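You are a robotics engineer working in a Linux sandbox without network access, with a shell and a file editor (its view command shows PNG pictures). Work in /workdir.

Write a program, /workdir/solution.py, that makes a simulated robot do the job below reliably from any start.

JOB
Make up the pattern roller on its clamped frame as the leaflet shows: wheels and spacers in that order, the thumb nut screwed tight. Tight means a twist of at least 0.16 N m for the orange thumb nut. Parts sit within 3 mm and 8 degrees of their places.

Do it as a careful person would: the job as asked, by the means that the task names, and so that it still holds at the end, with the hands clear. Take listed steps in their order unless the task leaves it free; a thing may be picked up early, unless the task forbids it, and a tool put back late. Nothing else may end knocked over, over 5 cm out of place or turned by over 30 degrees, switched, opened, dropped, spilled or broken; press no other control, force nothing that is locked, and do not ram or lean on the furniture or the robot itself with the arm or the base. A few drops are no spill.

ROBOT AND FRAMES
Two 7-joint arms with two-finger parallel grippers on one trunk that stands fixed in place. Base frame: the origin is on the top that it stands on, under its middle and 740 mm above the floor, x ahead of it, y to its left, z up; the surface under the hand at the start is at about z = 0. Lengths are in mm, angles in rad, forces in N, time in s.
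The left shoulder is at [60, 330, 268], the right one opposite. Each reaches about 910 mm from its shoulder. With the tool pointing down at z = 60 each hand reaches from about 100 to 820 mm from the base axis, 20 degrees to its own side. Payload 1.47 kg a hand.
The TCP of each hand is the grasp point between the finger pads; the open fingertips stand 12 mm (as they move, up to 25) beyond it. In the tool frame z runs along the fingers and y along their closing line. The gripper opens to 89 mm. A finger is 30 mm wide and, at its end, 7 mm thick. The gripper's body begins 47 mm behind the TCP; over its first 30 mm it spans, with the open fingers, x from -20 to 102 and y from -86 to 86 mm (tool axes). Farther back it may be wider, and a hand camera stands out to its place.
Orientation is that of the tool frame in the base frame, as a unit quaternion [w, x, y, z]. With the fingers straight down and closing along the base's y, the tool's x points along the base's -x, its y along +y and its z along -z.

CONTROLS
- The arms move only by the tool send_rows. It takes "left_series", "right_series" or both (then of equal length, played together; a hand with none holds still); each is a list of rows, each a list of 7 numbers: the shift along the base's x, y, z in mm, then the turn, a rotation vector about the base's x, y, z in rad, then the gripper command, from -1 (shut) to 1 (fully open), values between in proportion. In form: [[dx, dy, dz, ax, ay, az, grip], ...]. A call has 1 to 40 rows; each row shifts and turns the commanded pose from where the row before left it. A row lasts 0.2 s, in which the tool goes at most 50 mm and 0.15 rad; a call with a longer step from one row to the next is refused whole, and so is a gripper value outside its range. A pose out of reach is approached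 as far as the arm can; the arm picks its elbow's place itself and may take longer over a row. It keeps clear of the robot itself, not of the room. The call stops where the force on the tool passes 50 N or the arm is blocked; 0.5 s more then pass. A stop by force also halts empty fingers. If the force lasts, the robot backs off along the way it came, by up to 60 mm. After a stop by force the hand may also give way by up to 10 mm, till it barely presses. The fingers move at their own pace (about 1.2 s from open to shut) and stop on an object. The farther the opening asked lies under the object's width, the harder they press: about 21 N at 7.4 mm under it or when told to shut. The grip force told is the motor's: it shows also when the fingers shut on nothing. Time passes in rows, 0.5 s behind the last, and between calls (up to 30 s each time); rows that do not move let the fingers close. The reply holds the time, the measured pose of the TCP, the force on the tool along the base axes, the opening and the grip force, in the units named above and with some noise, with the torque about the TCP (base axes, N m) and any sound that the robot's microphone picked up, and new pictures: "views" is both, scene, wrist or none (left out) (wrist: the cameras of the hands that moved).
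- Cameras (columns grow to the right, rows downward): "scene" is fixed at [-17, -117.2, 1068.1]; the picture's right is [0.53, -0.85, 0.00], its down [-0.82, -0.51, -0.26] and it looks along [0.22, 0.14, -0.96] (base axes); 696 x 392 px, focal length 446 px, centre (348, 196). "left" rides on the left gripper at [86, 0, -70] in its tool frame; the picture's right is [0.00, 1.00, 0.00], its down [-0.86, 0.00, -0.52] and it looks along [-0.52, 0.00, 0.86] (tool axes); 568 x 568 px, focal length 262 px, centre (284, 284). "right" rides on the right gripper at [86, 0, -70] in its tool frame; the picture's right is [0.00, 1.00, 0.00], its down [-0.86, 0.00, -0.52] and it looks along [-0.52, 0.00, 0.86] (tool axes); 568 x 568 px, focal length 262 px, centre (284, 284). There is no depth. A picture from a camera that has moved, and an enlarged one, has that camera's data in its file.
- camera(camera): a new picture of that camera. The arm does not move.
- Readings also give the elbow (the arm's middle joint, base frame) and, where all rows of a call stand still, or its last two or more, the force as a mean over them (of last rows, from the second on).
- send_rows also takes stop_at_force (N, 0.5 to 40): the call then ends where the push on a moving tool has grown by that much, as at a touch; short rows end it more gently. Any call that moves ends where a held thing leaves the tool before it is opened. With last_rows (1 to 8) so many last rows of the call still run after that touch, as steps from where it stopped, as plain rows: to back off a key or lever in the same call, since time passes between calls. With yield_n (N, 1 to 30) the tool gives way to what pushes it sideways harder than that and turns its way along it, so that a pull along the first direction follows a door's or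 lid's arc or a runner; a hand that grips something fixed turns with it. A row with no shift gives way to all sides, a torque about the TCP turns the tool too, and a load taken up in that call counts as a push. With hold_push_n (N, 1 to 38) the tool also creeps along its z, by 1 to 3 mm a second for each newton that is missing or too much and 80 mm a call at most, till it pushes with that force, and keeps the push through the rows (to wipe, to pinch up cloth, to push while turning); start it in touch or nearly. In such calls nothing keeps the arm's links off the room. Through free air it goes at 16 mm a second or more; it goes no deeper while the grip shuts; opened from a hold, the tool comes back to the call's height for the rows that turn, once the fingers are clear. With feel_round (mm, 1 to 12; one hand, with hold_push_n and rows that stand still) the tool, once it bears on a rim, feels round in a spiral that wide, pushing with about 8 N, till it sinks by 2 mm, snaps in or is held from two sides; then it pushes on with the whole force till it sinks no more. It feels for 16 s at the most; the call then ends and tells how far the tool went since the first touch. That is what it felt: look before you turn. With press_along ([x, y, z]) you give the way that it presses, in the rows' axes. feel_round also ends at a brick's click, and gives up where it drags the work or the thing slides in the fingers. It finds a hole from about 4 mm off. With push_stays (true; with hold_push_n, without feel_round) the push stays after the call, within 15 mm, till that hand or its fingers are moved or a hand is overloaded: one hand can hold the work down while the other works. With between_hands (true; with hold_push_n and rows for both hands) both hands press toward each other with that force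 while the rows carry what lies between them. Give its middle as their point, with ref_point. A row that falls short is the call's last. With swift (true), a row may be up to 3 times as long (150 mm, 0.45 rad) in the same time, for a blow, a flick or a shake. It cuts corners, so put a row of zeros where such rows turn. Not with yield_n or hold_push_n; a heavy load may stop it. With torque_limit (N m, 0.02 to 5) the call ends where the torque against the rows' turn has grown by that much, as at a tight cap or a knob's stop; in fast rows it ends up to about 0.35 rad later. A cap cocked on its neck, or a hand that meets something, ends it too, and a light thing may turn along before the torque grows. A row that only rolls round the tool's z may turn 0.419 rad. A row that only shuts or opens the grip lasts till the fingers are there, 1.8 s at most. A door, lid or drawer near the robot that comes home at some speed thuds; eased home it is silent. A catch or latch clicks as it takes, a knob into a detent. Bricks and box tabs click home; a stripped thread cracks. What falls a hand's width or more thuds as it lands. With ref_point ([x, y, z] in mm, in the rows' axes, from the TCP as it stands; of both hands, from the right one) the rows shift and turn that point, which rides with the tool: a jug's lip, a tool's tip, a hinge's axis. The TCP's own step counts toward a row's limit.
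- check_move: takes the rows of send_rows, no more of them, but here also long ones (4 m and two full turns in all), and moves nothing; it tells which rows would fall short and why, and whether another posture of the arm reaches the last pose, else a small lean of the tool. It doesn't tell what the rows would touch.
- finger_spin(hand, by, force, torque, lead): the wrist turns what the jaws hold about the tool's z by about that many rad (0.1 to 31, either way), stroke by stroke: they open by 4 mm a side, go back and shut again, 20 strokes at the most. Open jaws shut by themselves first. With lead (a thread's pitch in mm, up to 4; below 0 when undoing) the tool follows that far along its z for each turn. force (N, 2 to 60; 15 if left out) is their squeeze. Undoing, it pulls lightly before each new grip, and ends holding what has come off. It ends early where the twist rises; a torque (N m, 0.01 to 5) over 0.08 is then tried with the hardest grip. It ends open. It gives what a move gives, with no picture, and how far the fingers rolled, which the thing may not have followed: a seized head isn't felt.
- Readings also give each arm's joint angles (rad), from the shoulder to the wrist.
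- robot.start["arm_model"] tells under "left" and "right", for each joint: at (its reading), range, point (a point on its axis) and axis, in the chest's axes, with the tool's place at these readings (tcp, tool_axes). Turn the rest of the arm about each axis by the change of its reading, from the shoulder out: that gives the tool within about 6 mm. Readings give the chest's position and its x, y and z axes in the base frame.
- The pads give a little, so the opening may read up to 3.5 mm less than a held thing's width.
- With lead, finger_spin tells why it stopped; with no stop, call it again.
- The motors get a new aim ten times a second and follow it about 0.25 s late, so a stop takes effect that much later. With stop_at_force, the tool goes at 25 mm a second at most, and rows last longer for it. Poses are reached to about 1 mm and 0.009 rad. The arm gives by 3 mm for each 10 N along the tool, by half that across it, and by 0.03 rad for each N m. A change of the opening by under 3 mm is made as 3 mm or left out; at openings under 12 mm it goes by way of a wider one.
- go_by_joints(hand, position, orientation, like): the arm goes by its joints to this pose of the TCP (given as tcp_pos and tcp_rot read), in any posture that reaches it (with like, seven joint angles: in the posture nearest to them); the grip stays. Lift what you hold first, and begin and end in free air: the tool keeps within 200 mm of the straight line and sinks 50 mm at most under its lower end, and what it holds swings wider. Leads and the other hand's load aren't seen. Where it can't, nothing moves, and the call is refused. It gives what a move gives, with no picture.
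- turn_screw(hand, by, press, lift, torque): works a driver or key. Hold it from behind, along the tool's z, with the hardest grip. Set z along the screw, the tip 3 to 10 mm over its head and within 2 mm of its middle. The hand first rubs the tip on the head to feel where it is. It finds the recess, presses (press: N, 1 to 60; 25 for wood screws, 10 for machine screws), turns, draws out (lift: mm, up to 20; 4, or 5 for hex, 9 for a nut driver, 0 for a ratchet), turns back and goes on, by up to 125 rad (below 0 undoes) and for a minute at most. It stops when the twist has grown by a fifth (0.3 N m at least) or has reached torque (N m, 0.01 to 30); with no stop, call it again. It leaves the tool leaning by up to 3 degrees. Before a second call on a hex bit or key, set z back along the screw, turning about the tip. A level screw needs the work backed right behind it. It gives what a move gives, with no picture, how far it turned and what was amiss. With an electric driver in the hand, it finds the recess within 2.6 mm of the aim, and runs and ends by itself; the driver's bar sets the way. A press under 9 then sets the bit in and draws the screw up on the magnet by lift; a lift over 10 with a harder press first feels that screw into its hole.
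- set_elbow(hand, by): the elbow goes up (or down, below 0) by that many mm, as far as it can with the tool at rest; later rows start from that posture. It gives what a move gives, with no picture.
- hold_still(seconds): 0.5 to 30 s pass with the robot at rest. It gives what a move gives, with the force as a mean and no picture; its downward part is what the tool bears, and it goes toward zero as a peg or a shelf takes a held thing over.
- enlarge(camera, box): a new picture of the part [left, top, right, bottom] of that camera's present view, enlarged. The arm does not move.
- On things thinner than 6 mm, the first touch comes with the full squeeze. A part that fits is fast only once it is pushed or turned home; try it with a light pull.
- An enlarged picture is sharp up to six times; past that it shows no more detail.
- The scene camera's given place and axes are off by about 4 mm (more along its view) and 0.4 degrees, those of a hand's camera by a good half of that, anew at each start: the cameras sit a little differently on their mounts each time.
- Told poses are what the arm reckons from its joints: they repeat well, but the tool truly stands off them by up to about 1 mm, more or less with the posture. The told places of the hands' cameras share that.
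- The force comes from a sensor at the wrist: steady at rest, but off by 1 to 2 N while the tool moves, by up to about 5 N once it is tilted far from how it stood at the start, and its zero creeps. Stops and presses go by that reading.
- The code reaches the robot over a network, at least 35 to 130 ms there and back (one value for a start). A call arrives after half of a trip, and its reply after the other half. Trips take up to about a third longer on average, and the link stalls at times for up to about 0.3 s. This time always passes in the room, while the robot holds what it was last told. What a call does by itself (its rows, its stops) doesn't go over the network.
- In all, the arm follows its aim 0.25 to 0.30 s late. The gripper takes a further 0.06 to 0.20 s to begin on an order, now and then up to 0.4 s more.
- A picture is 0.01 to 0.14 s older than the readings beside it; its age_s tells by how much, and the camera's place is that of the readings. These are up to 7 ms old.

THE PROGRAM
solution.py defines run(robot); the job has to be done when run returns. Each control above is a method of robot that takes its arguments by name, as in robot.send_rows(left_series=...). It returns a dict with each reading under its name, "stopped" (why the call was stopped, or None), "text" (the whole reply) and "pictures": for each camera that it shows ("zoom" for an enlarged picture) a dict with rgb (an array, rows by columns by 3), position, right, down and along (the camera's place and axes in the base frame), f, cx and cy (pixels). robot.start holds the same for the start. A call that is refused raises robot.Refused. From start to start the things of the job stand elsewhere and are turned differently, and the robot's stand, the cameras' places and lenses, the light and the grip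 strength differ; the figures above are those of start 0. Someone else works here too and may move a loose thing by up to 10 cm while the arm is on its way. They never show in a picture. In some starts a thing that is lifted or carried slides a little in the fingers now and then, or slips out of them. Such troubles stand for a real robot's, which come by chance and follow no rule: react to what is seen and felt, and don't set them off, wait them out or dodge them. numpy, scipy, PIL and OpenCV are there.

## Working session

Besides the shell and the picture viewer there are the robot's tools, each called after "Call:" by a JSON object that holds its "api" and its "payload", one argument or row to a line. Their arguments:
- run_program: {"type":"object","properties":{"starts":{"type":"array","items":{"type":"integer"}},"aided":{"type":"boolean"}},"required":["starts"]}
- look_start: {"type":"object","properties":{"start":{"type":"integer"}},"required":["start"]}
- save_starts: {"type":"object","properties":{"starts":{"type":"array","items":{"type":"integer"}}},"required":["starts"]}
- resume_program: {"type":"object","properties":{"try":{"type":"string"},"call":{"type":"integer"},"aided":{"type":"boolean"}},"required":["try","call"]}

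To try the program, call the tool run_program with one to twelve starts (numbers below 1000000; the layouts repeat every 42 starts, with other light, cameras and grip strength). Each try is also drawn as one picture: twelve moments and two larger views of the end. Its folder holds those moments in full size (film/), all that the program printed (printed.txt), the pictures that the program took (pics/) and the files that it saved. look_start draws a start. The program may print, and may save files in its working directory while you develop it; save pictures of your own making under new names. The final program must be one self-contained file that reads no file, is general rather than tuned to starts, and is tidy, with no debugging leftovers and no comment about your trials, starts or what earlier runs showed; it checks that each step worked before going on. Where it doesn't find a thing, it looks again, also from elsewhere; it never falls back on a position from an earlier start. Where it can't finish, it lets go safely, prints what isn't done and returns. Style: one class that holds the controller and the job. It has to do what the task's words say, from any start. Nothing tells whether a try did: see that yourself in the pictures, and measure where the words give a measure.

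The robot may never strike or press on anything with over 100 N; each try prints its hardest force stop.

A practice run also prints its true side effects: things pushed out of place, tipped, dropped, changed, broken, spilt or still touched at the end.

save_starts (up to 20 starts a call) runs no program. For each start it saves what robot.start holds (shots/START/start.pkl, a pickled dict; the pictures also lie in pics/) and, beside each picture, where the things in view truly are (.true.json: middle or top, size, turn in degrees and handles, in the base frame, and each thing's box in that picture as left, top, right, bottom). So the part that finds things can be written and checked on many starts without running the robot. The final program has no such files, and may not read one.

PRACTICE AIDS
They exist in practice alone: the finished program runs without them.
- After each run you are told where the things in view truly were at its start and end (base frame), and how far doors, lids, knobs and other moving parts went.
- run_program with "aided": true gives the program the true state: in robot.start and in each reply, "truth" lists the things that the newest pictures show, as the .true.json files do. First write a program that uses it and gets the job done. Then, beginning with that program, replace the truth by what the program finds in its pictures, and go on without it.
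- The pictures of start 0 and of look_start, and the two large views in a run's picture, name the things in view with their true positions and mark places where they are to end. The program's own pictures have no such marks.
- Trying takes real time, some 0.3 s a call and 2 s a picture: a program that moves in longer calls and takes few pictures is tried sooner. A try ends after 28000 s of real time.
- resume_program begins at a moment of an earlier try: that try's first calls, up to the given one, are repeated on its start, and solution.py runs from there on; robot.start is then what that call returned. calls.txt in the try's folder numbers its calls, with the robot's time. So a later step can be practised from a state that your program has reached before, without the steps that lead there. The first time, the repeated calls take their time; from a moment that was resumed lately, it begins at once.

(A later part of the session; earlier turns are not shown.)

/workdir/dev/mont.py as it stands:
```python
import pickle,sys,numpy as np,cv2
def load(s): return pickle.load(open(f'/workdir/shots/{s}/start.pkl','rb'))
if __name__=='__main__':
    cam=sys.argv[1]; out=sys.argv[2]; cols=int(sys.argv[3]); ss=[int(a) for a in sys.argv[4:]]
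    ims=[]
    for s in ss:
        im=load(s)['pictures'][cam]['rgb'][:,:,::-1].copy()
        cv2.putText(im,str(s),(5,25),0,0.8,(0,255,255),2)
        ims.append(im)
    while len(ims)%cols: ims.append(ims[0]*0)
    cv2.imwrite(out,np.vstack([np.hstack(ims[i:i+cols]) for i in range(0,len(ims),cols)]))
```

View /workdir/view/m1.png

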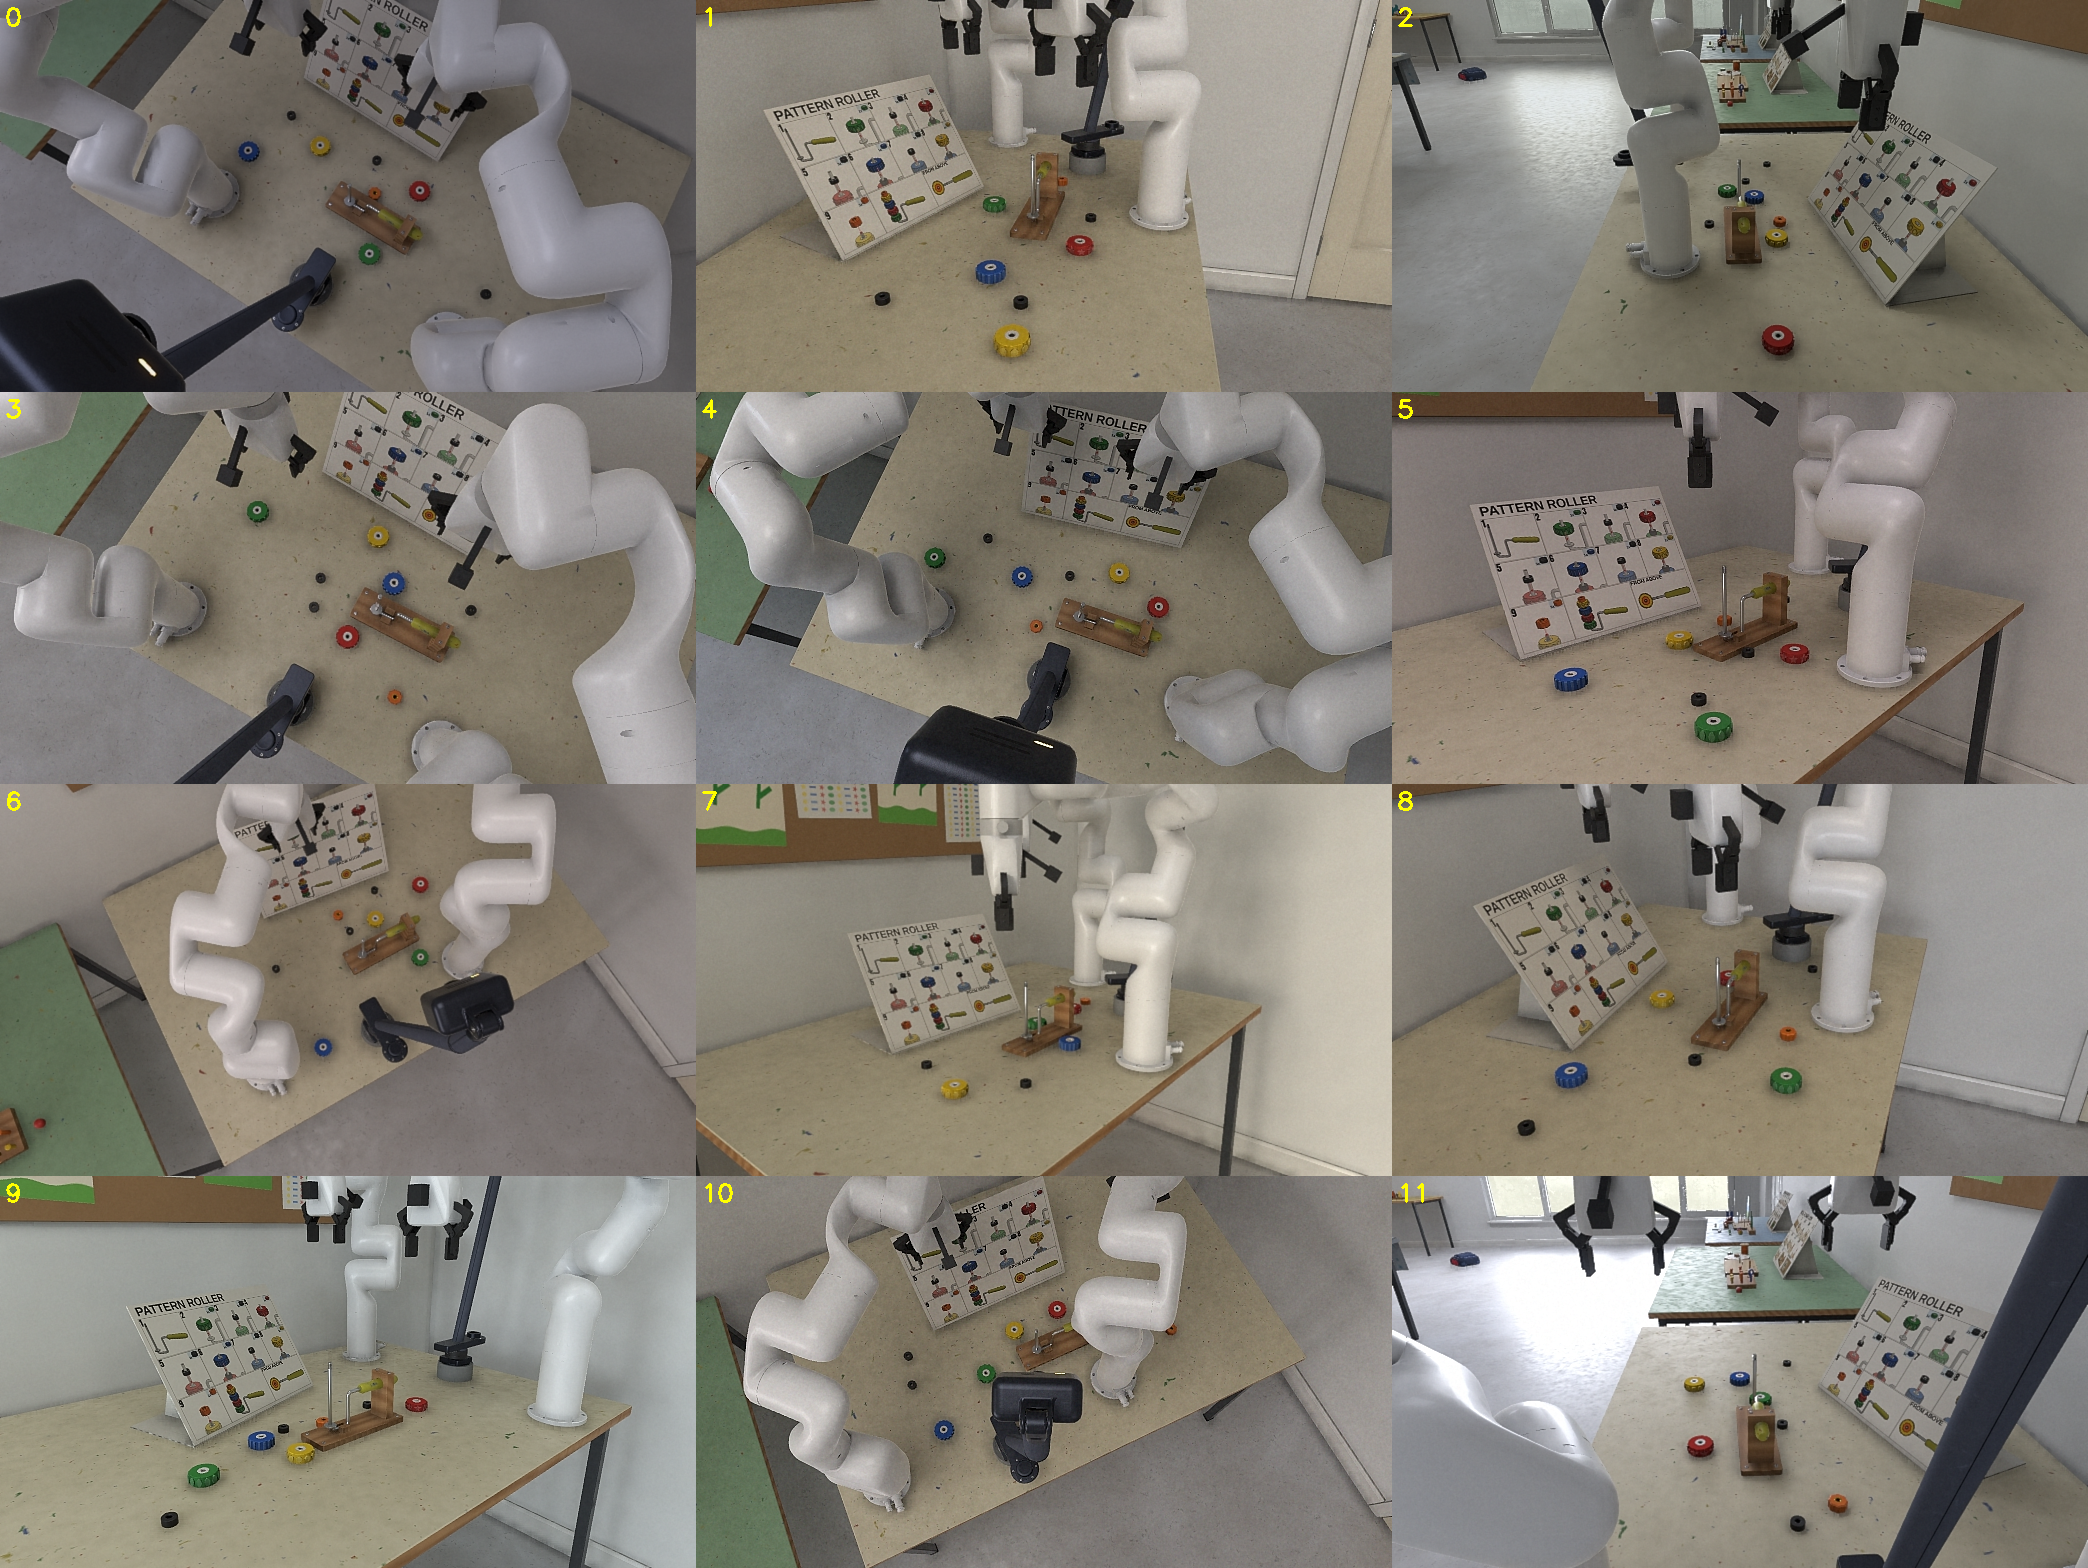

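View /workdir/view/m2.png

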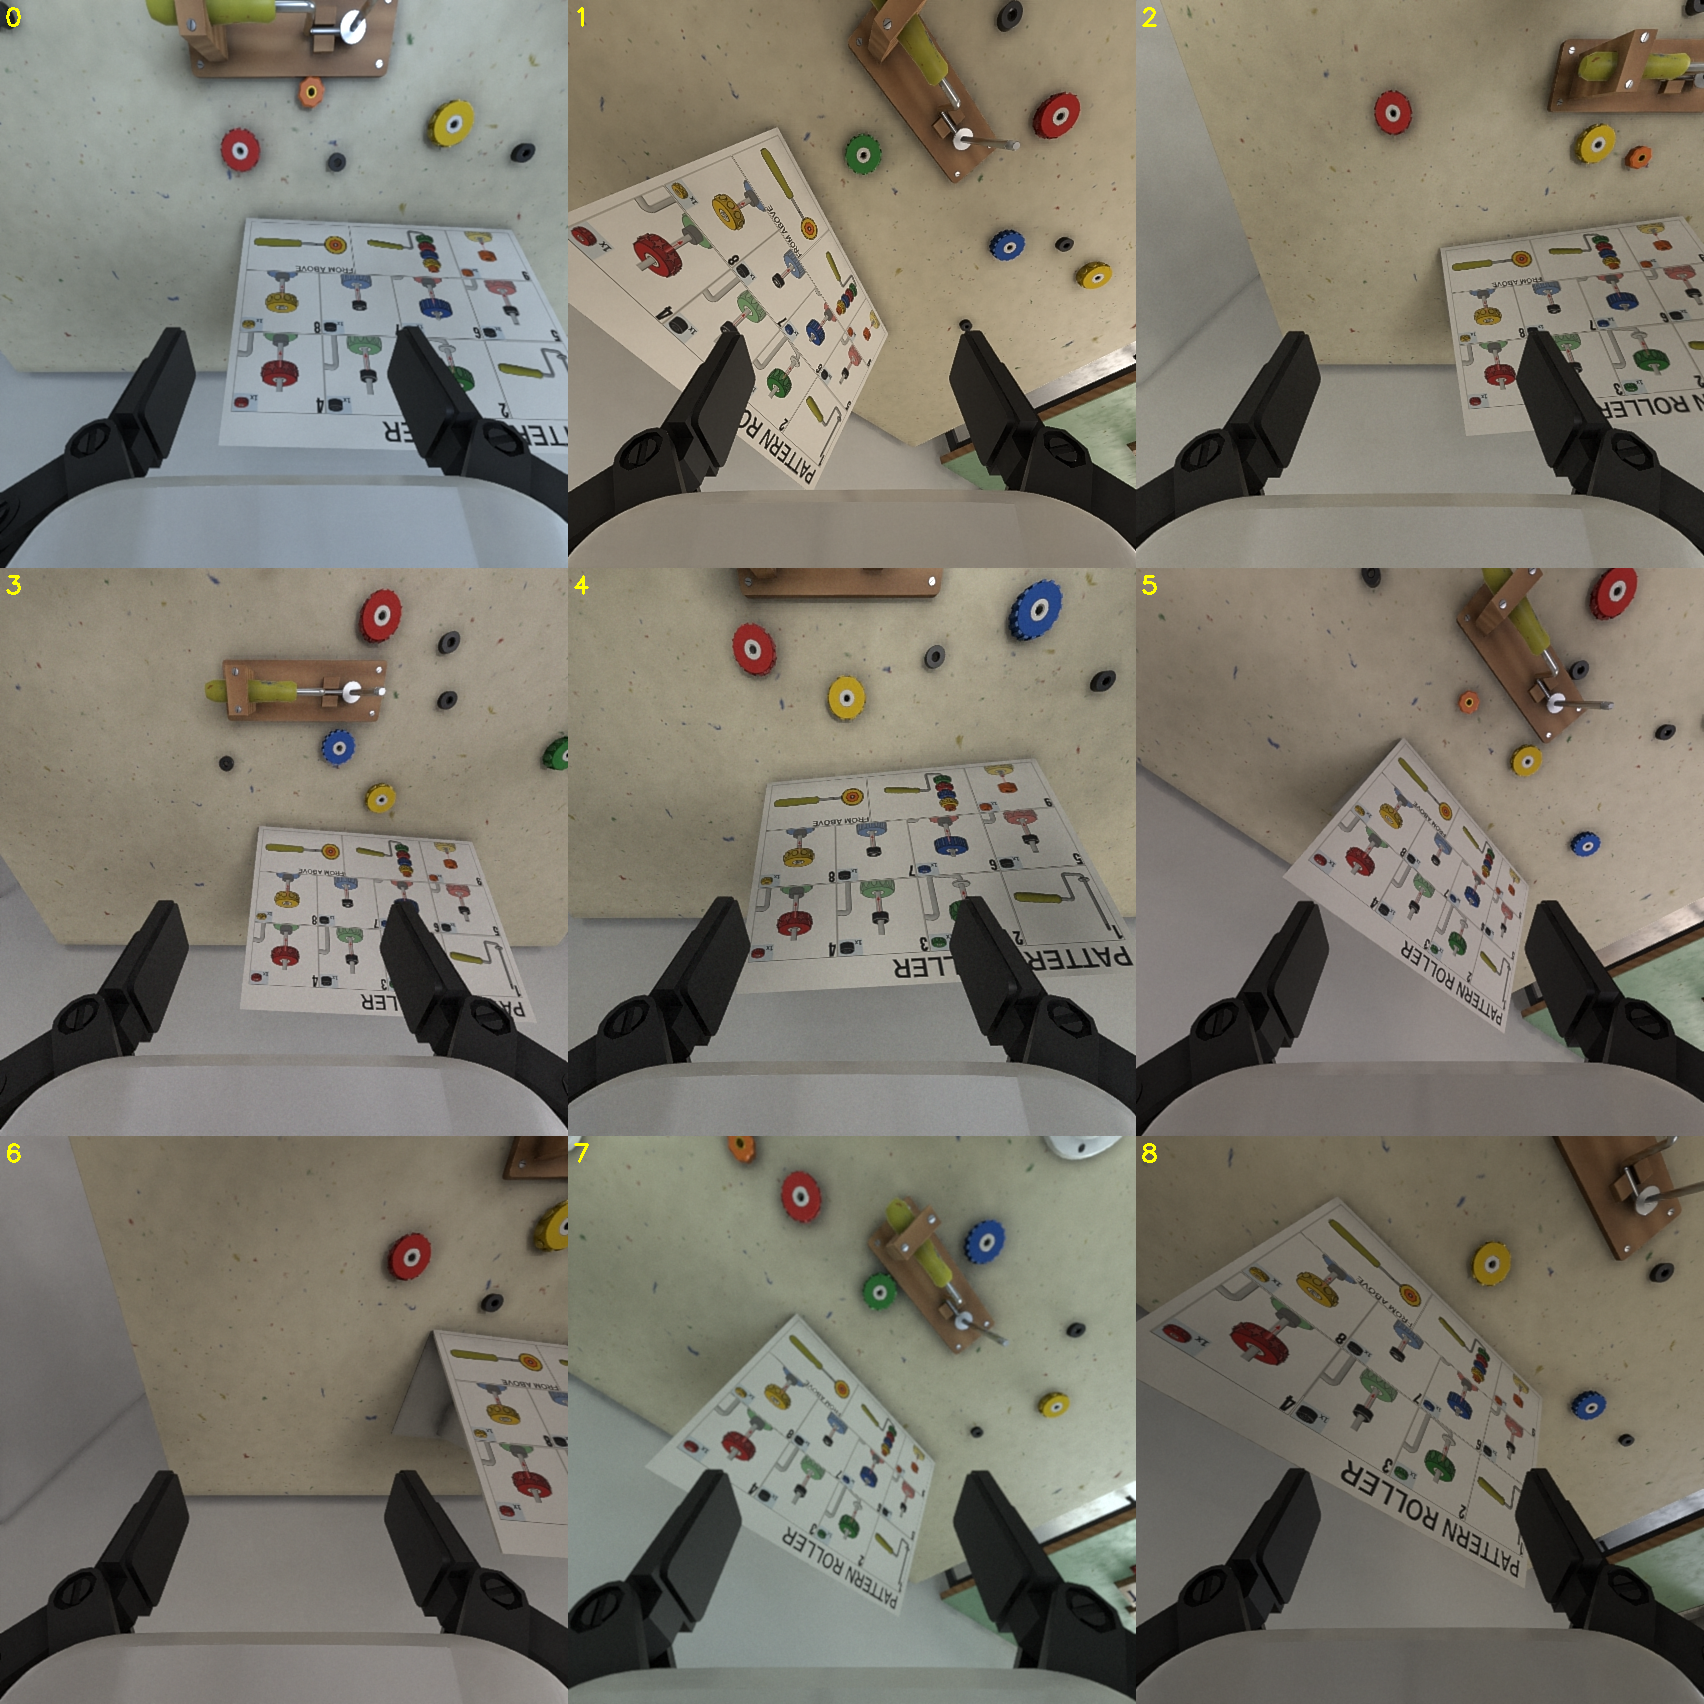

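```bash
cd /workdir; cat > dev/tab.py <<'E'
import json,glob,pickle,numpy as np,os
for s in sorted(int(x) for x in os.listdir('shots')):
    T={}
    allt=[]
    for c in ('scene','right','left'):
        for t in json.load(open(f'shots/{s}/pics/000_{c}.true.json'))['things']:
            k=(t['name'],tuple(t['centre']))
            T[k]=t
    st=pickle.load(open(f'shots/{s}/start.pkl','rb'))
    sh=lambda a:[round(p[i]) for p in [st['arm_model'][a]['point'][0]] for i in range(3)]
    print(s,'sh',sh('left'),sh('right'),'chest',st['chest position'],'cam',np.round(st['pictures']['scene']['position']),st['pictures']['scene']['f'],st['pictures']['scene']['rgb'].shape[:2],st['pictures']['left']['f'],st['pictures']['right']['f'])
    print('    ',' '.join(f"{k[0].split()[0][:3]}{tuple(int(v) for v in k[1])}"+(f"y{t['yaw']}" if k[0]=='leaflet' else '') for k,t in sorted(T.items())))
E
python3 dev/tab.py
```

```text
0 sh [60, 330, 0] [60, -330, 0] chest [-0.0, 0.1, 268.0] cam [ -17. -117. 1068.] 446.4 (392, 696) 261.8 261.8
     bla(197, -356, 6) bla(336, 284, 6) bla(347, 31, 6) blu(195, 318, 10) gre(133, -76, 10) lea(531, 103, 133)y-93.0 ora(268, -10, 8) red(332, -101, 10) yel(302, 171, 10)
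1 sh [60, 330, 0] [60, -330, 0] chest [-0.1, -0.4, 268.0] cam [ 816. 1029.  481.] 507.3 (392, 696) 261.8 261.8
     bla(190, 259, 6) bla(475, 442, 6) bla(656, 312, 6) blu(476, 341, 10) gre(335, 91, 10) lea(531, -25, 133)y-155.0 ora(124, 55, 8) red(289, 349, 10) yel(535, 518, 10)
2 sh [60, 330, 0] [60, -330, 0] chest [0.1, 0.1, 267.9] cam [  165. -1071.   542.] 422.7 (392, 696) 261.8 261.8
     bla(141, -196, 6) bla(245, 36, 6) bla(321, 154, 6) blu(261, -72, 10) gre(190, -32, 10) lea(528, -274, 133)y-82.0 ora(311, -198, 8) red(256, -570, 10) yel(294, -273, 10)
3 sh [60, 330, 0] [60, -330, 0] chest [0.0, -0.1, 268.1] cam [  58. -111. 1040.] 462.3 (392, 696) 261.8 261.8
     bla(207, 60, 6) bla(274, 79, 6) bla(368, -261, 6) blu(341, -77, 10) gre(348, 291, 10) lea(595, -9, 133)y-94.0 ora(114, -193, 8) red(182, -41, 10) yel(426, 6, 10)
4 sh [60, 330, 0] [60, -330, 0] chest [0.0, -0.1, 268.1] cam [ -77.  -19. 1133.] 465.8 (392, 696) 261.8 261.8
     bla(261, 34, 6) bla(287, 264, 6) blu(218, 145, 10) gre(193, 370, 10) lea(501, 8, 133)y-85.0 ora(112, 70, 8) red(254, -195, 10) yel(306, -80, 10)
5 sh [60, 330, 0] [60, -330, 0] chest [0.1, 0.0, 268.0] cam [ 326. 1163.  415.] 538.5 (392, 696) 261.8 261.8
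     bla(169, -44, 6) bla(273, 256, 6) bla(357, 426, 6) blu(567, 358, 10) gre(335, 510, 10) lea(585, 58, 133)y-139.0 ora(313, 95, 8) red(189, 274, 10) yel(401, 202, 10)
6 sh [60, 330, 0] [60, -330, 0] chest [-0.1, 0.1, 267.9] cam [-174.  193. 1424.] 495.4 (392, 696) 261.8 261.8
     bla(305, -78, 6) bla(308, 174, 6) bla(386, -212, 6) blu(32, 162, 10) gre(126, -220, 10) lea(543, -88, 133)y-97.0 ora(368, -72, 8) red(331, -345, 10) yel(299, -164, 10)
7 sh [60, 330, 0] [60, -330, 0] chest [0.0, -0.0, 268.0] cam [ 406. 1414.  498.] 538.5 (392, 696) 261.8 261.8
     bla(333, 425, 6) bla(539, 310, 6) blu(212, 236, 10) gre(277, 90, 10) lea(530, 26, 133)y-138.0 ora(115, -89, 8) red(165, -20, 10) yel(472, 441, 10)
8 sh [60, 330, 0] [60, -330, 0] chest [0.0, 0.1, 268.0] cam [ 632. 1133.  550.] 538.5 (392, 696) 261.8 261.8
     bla(1, 110, 6) bla(388, 365, 6) bla(673, 434, 6) blu(594, 331, 10) gre(272, 487, 10) lea(518, 26, 133)y-131.0 ora(198, 355, 8) red(208, 86, 10) yel(379, 125, 10)
9 sh [60, 330, 0] [60, -330, 0] chest [-0.1, -0.0, 267.9] cam [1079.  762.  416.] 469.9 (392, 696) 261.8 261.8
     bla(353, 8, 6) bla(583, -6, 6) bla(888, 154, 6) blu(653, 20, 10) gre(797, 73, 10) lea(592, -214, 133)y-161.0 ora(503, 28, 8) red(270, 90, 10) yel(625, 114, 10)
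10 sh [60, 330, 0] [60, -330, 0] chest [0.1, 0.1, 268.0] cam [-286.   52. 1405.] 538.5 (392, 696) 261.8 261.8
     bla(247, -375, 6) bla(274, 178, 6) bla(357, 158, 6) blu(118, 146, 10) gre(215, -18, 10) lea(500, -142, 133)y-89.0 ora(115, -543, 8) red(307, -278, 10) yel(300, -141, 10)
11 sh [60, 330, 0] [60, -330, 0] chest [-0.0, 0.1, 267.9] cam [-290.  152.  523.] 445.1 (392, 696) 261.8 261.8
     bla(224, 41, 6) bla(507, 27, 6) bla(813, -28, 6) blu(719, 107, 10) gre(608, 64, 10) lea(518, -248, 133)y-160.0 ora(263, -32, 8) red(433, 198, 10) yel(696, 221, 10)
12 sh [60, 330, 0] [60, -330, 0] chest [-0.0, 0.0, 268.1] cam [ 381. -954.  543.] 504.7 (392, 696) 261.8 261.8
     bla(82, -53, 6) bla(168, -112, 6) bla(423, -369, 6) blu(6, 121, 10) gre(90, -189, 10) lea(467, 21, 133)y-55.0 ora(303, -418, 8) red(347, -122, 10) yel(117, 8, 10)
13 sh [60, 330, 0] [60, -330, 0] chest [-0.1, 0.1, 267.9] cam [-328. -380.  434.] 470.0 (392, 696) 261.8 261.8
     bla(367, -55, 6) bla(416, 260, 6) blu(272, 517, 10) gre(250, 409, 10) lea(554, 160, 133)y-92.0 ora(323, 131, 8) red(212, -51, 10) yel(288, 207, 10)
14 sh [60, 330, 0] [60, -330, 0] chest [-0.1, 0.1, 267.9] cam [1292.  470.  535.] 436.2 (392, 696) 261.8 261.8
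     bla(498, 153, 6) bla(499, 19, 6) bla(745, 77, 6) blu(684, 149, 10) gre(816, 234, 10) lea(631, -216, 133)y178.0 ora(339, 191, 8) red(175, 34, 10) yel(624, -17, 10)
15 sh [60, 330, 0] [60, -330, 0] chest [0.2, -0.1, 268.0] cam [  21.   11. 1041.] 382.9 (392, 696) 261.8 261.8
     bla(306, 116, 6) bla(362, -397, 6) bla(369, -63, 6) blu(180, -65, 10) gre(168, -191, 10) lea(575, -58, 133)y-88.0 ora(200, -285, 8) red(375, -282, 10) yel(334, -165, 10)
16 sh [60, 330, 0] [60, -330, 0] chest [0.0, -0.2, 268.1] cam [1294.  267.  562.] 429.0 (392, 696) 261.8 261.8
     bla(223, 126, 6) bla(681, 16, 6) bla(809, 3, 6) blu(644, 234, 10) gre(513, 79, 10) lea(523, -208, 133)y160.0 ora(339, 170, 8) red(104, -89, 10) yel(609, 24, 10)
17 sh [60, 330, 0] [60, -330, 0] chest [-0.1, -0.0, 268.0] cam [-560. -387.  598.] 512.9 (392, 696) 261.8 261.8
     bla(199, 353, 6) bla(305, 394, 6) bla(335, -150, 6) blu(285, 208, 10) gre(102, 499, 10) lea(561, 85, 133)y-100.0 ora(105, 7, 8) red(157, -249, 10) yel(148, 208, 10)
18 sh [60, 330, 0] [60, -330, 0] chest [0.1, 0.0, 268.1] cam [-673.   35.  397.] 519.7 (392, 696) 261.8 261.8
     bla(-106, -106, 6) bla(284, -301, 6) bla(551, -396, 6) blu(12, -168, 10) gre(189, -105, 10) lea(486, 19, 133)y-40.0 ora(602, -272, 8) red(394, -413, 10) yel(184, 154, 10)
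19 sh [60, 330, 0] [60, -330, 0] chest [-0.1, 0.2, 268.0] cam [  98. -856.  562.] 438.6 (392, 696) 261.8 261.8
     bla(206, 341, 6) bla(236, 97, 6) bla(276, -48, 6) blu(211, 201, 10) gre(243, 413, 10) lea(537, 28, 133)y-75.0 ora(344, -103, 8) red(199, -341, 10) yel(300, 232, 10)
20 sh [60, 330, 0] [60, -330, 0] chest [-0.0, -0.0, 268.0] cam [ -62.  241. 1040.] 538.5 (392, 696) 261.8 261.8
     bla(63, 97, 6) bla(159, -178, 6) blu(349, 228, 10) gre(120, -44, 10) lea(536, 111, 133)y-95.0 ora(345, 84, 8) red(276, -111, 10) yel(128, 91, 10)
21 sh [60, 330, 0] [60, -330, 0] chest [0.1, -0.1, 268.1] cam [ 137. -883.  436.] 445.1 (392, 696) 261.8 261.8
     bla(162, 93, 6) bla(214, -341, 6) bla(379, -45, 6) blu(382, -149, 10) gre(230, -33, 10) lea(559, -155, 133)y-84.0 ora(143, -226, 8) red(385, -301, 10) yel(269, 151, 10)
22 sh [60, 330, 0] [60, -330, 0] chest [0.0, 0.1, 268.0] cam [1303.  893.  663.] 538.5 (392, 696) 261.8 261.8
     bla(316, 63, 6) bla(472, 208, 6) bla(806, 23, 6) blu(704, 35, 10) gre(494, -27, 10) lea(589, -245, 133)y-168.0 ora(235, -16, 8) red(79, 92, 10) yel(304, 142, 10)
23 sh [60, 330, 0] [60, -330, 0] chest [0.1, -0.1, 267.9] cam [-438. -755.  558.] 502.2 (392, 696) 261.8 261.8
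     bla(391, 33, 6) bla(412, 149, 6) bla(464, -317, 6) blu(226, 3, 10) gre(387, -209, 10) lea(627, -213, 133)y-100.0 ora(425, -426, 8) red(250, -584, 10) yel(227, 199, 10)
24 sh [60, 330, 0] [60, -330, 0] chest [0.0, 0.1, 268.0] cam [1567.  528.  719.] 538.5 (392, 696) 261.8 261.8
     bla(361, 281, 6) bla(570, -42, 6) bla(574, -93, 6) blu(835, 155, 10) gre(603, 218, 10) lea(572, -251, 133)y-173.0 ora(557, 19, 8) red(142, -21, 10) yel(347, 169, 10)
25 sh [60, 330, 0] [60, -330, 0] chest [-0.0, 0.1, 268.0] cam [1270. -468.  580.] 457.1 (392, 696) 261.8 261.8
     bla(355, -155, 6) bla(403, -2, 6) bla(577, 3, 6) blu(106, -166, 10) gre(331, -215, 10) lea(555, 230, 133)y15.0 ora(665, -171, 8) red(841, -79, 10) yel(160, 38, 10)
26 sh [60, 330, 0] [60, -330, 0] chest [-0.0, 0.0, 268.0] cam [-119.  -71. 1107.] 390.9 (392, 696) 261.8 261.8
     bla(291, -213, 6) bla(341, 93, 6) bla(358, -423, 6) blu(248, 217, 10) gre(213, 82, 10) lea(527, 10, 133)y-83.0 ora(12, -194, 8) red(81, -134, 10) yel(135, 205, 10)
27 sh [60, 330, 0] [60, -330, 0] chest [0.1, -0.1, 268.1] cam [-507.  500.  396.] 538.5 (392, 696) 261.8 261.8
     bla(103, 42, 6) bla(280, 48, 6) bla(333, -80, 6) blu(276, 223, 10) gre(215, 95, 10) lea(536, -69, 133)y-80.0 ora(281, -398, 8) red(261, -477, 10)
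28 sh [60, 330, 0] [60, -330, 0] chest [-0.0, 0.0, 268.0] cam [ -59.  109. 1149.] 477.4 (392, 696) 261.8 261.8
     bla(135, -179, 6) bla(188, 273, 6) blu(237, 149, 10) gre(56, 189, 10) lea(487, 206, 133)y-82.0 ora(235, 55, 8) red(76, -83, 10) yel(261, 277, 10)
29 sh [60, 330, 0] [60, -330, 0] chest [-0.0, 0.1, 268.1] cam [111. 692. 558.] 538.5 (392, 696) 261.8 261.8
     bla(315, -527, 6) bla(318, 50, 6) bla(483, 169, 6) blu(183, -122, 10) gre(355, -126, 10) lea(617, -173, 133)y-98.0 ora(242, -424, 8) red(185, -222, 10) yel(418, -246, 10)
30 sh [60, 330, 0] [60, -330, 0] chest [-0.1, -0.2, 267.9] cam [1194.  646.  370.] 472.9 (392, 696) 261.8 261.8
     bla(276, 179, 6) bla(486, 21, 6) bla(712, 135, 6) blu(777, 233, 10) gre(634, 185, 10) lea(618, -226, 133)y-170.0 ora(382, 155, 8) red(341, -54, 10) yel(490, -44, 10)
31 sh [60, 330, 0] [60, -330, 0] chest [0.1, -0.0, 268.0] cam [-127. -238. 1033.] 523.5 (392, 696) 261.8 261.8
     bla(91, 191, 6) bla(293, -310, 6) bla(298, 31, 6) blu(346, 183, 10) gre(195, 119, 10) lea(494, -83, 133)y-93.0 ora(238, -248, 8) red(264, -130, 10) yel(108, 57, 10)
32 sh [60, 330, 0] [60, -330, 0] chest [-0.1, 0.1, 268.0] cam [  18.  110. 1043.] 515.7 (392, 696) 261.8 261.8
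     bla(184, 21, 6) bla(207, 73, 6) bla(287, -146, 6) blu(284, -56, 10) gre(265, 196, 10) lea(565, -112, 133)y-99.0 ora(233, -300, 8) red(270, -489, 10) yel(385, -132, 10)
33 sh [60, 330, 0] [60, -330, 0] chest [-0.0, 0.1, 267.9] cam [ 155. -636.  434.] 415.8 (392, 696) 261.8 261.8
     bla(157, 365, 6) bla(277, 607, 6) bla(342, 114, 6) blu(328, 212, 10) gre(320, 309, 10) lea(570, 177, 133)y-72.0 ora(209, -132, 8) red(236, -4, 10) yel(122, 194, 10)
34 sh [60, 330, 0] [60, -330, 0] chest [-0.0, -0.1, 268.0] cam [ -58.   73. 1054.] 479.1 (392, 696) 261.8 261.8
     bla(272, -175, 6) bla(274, -83, 6) bla(405, 171, 6) blu(186, 232, 10) gre(203, 59, 10) lea(481, -103, 133)y-95.0 ora(74, -220, 8) red(70, -96, 10) yel(165, 142, 10)
35 sh [60, 330, 0] [60, -330, 0] chest [0.1, -0.0, 267.8] cam [ 322. -850.  546.] 524.7 (392, 696) 261.8 261.8
     bla(301, 210, 6) bla(329, -100, 6) bla(345, 108, 6) blu(111, 47, 10) gre(92, -118, 10) lea(557, -51, 133)y-73.0 ora(346, -38, 8) red(190, -318, 10) yel(211, 191, 10)
36 sh [60, 330, 0] [60, -330, 0] chest [0.0, 0.0, 267.9] cam [ 104. -914.  460.] 469.9 (392, 696) 261.8 261.8
     bla(98, 54, 6) bla(294, -25, 6) bla(333, -249, 6) blu(411, -156, 10) gre(205, 61, 10) lea(605, -191, 133)y-79.0 ora(212, -334, 8) red(187, -216, 10) yel(237, 260, 10)
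37 sh [60, 330, 0] [60, -330, 0] chest [0.2, -0.1, 267.8] cam [-887. 1369.  802.] 538.5 (392, 696) 261.8 261.8
     bla(195, -15, 6) bla(290, 329, 6) bla(323, 224, 6) blu(192, 432, 10) gre(244, 574, 10) lea(483, 257, 133)y-85.0 ora(245, 67, 8) red(190, -197, 10) yel(255, 208, 10)
38 sh [60, 330, 0] [60, -330, 0] chest [-0.1, 0.0, 268.1] cam [1141.  845.  419.] 538.5 (392, 696) 261.8 261.8
     bla(153, 92, 6) bla(532, 171, 6) bla(698, 72, 6) blu(792, 105, 10) gre(520, 286, 10) lea(645, -191, 133)y178.0 ora(225, 55, 8) red(360, -56, 10) yel(458, 17, 10)
39 sh [60, 330, 0] [60, -330, 0] chest [0.0, 0.2, 267.8] cam [ -66.  -57. 1122.] 454.1 (392, 696) 261.8 261.8
     bla(55, 89, 6) bla(281, -161, 6) bla(385, 257, 6) blu(331, 349, 10) gre(217, 157, 10) lea(501, 8, 133)y-86.0 ora(190, -321, 8) red(259, -239, 10) yel(104, -17, 10)
40 sh [60, 330, 0] [60, -330, 0] chest [0.0, -0.1, 268.1] cam [-136. 1263.  666.] 538.5 (392, 696) 261.8 261.8
     bla(89, 511, 6) bla(269, 76, 6) bla(361, 322, 6) blu(257, 332, 10) gre(322, 187, 10) lea(574, 182, 133)y-98.0 ora(406, -146, 8) yel(347, 383, 10)
41 sh [60, 330, 0] [60, -330, 0] chest [0.1, -0.1, 268.1] cam [ 549. -978.  530.] 488.4 (392, 696) 261.8 261.8
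     bla(58, -101, 6) bla(214, -18, 6) bla(501, -302, 6) blu(277, -342, 10) gre(415, -139, 10) lea(554, -32, 133)y-50.0 ora(556, -272, 8) red(292, -440, 10) yel(303, -95, 10)
42 sh [60, 330, 0] [60, -330, 0] chest [0.0, 0.0, 267.8] cam [-133.  140. 1029.] 538.5 (392, 696) 261.8 261.8
     bla(197, -356, 6) bla(336, 284, 6) bla(347, 31, 6) blu(195, 318, 10) gre(133, -76, 10) lea(531, 103, 133)y-93.0 ora(268, -10, 8) red(332, -101, 10) yel(302, 171, 10)
43 sh [60, 330, 0] [60, -330, 0] chest [0.0, 0.0, 268.0] cam [ 818. 1060.  364.] 494.4 (392, 696) 261.8 261.8
     bla(190, 259, 6) bla(475, 442, 6) bla(656, 312, 6) blu(475, 341, 10) gre(335, 91, 10) lea(531, -25, 133)y-155.0 ora(124, 55, 8) red(289, 350, 10) yel(535, 519, 10)
44 sh [60, 330, 0] [60, -330, 0] chest [-0.0, -0.1, 267.9] cam [  -41. -1046.   521.] 440.5 (392, 696) 261.8 261.8
     bla(141, -196, 6) bla(245, 36, 6) bla(321, 154, 6) blu(261, -72, 10) gre(190, -32, 10) lea(528, -274, 133)y-82.0 ora(311, -198, 8) red(256, -570, 10) yel(294, -273, 10)
45 sh [60, 330, 0] [60, -330, 0] chest [-0.1, -0.0, 268.2] cam [ 63. 839. 374.] 498.0 (392, 696) 261.8 261.8
     bla(207, 60, 6) bla(274, 79, 6) bla(368, -261, 6) blu(341, -77, 10) gre(348, 291, 10) lea(595, -9, 133)y-94.0 red(182, -41, 10) yel(426, 6, 10)
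84 sh [60, 330, 0] [60, -330, 0] chest [-0.0, 0.0, 268.1] cam [ -48.  198. 1043.] 538.5 (392, 696) 261.8 261.8
     bla(197, -356, 6) bla(336, 284, 6) bla(347, 31, 6) blu(195, 318, 10) gre(133, -76, 10) lea(531, 103, 133)y-93.0 ora(268, -10, 8) red(332, -101, 10) yel(302, 171, 10)
85 sh [60, 330, 0] [60, -330, 0] chest [0.2, -0.2, 267.9] cam [ 792. 1069.  394.] 483.3 (392, 696) 261.8 261.8
     bla(190, 259, 6) bla(475, 442, 6) bla(656, 312, 6) blu(475, 341, 10) gre(335, 91, 10) lea(531, -25, 133)y-155.0 ora(124, 55, 8) red(289, 350, 10) yel(535, 519, 10)
86 sh [60, 330, 0] [60, -330, 0] chest [0.0, -0.2, 268.2] cam [-630.  652.  613.] 538.5 (392, 696) 261.8 261.8
     bla(141, -196, 6) bla(245, 36, 6) bla(321, 154, 6) blu(261, -72, 10) gre(190, -32, 10) lea(528, -274, 133)y-82.0 ora(311, -198, 8) red(256, -570, 10) yel(294, -273, 10)
126 sh [60, 330, 0] [60, -330, 0] chest [0.1, -0.1, 268.1] cam [-102.  222. 1020.] 512.8 (392, 696) 261.8 261.8
     bla(197, -356, 6) bla(336, 284, 6) bla(347, 31, 6) blu(195, 318, 10) gre(133, -76, 10) lea(531, 103, 133)y-93.0 ora(268, -10, 8) red(332, -101, 10) yel(302, 171, 10)
```

```bash
cd /workdir; python3 dev/mont.py scene view/m1.png 3 12 13 14 15 16 17 18 19 20 21 22 23 24 25 26; python3 dev/mont.py scene view/m2.png 3 27 28 29 30 31 32 33 34 35 36 37 38 39 40 41
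```

```text
(no output)
```

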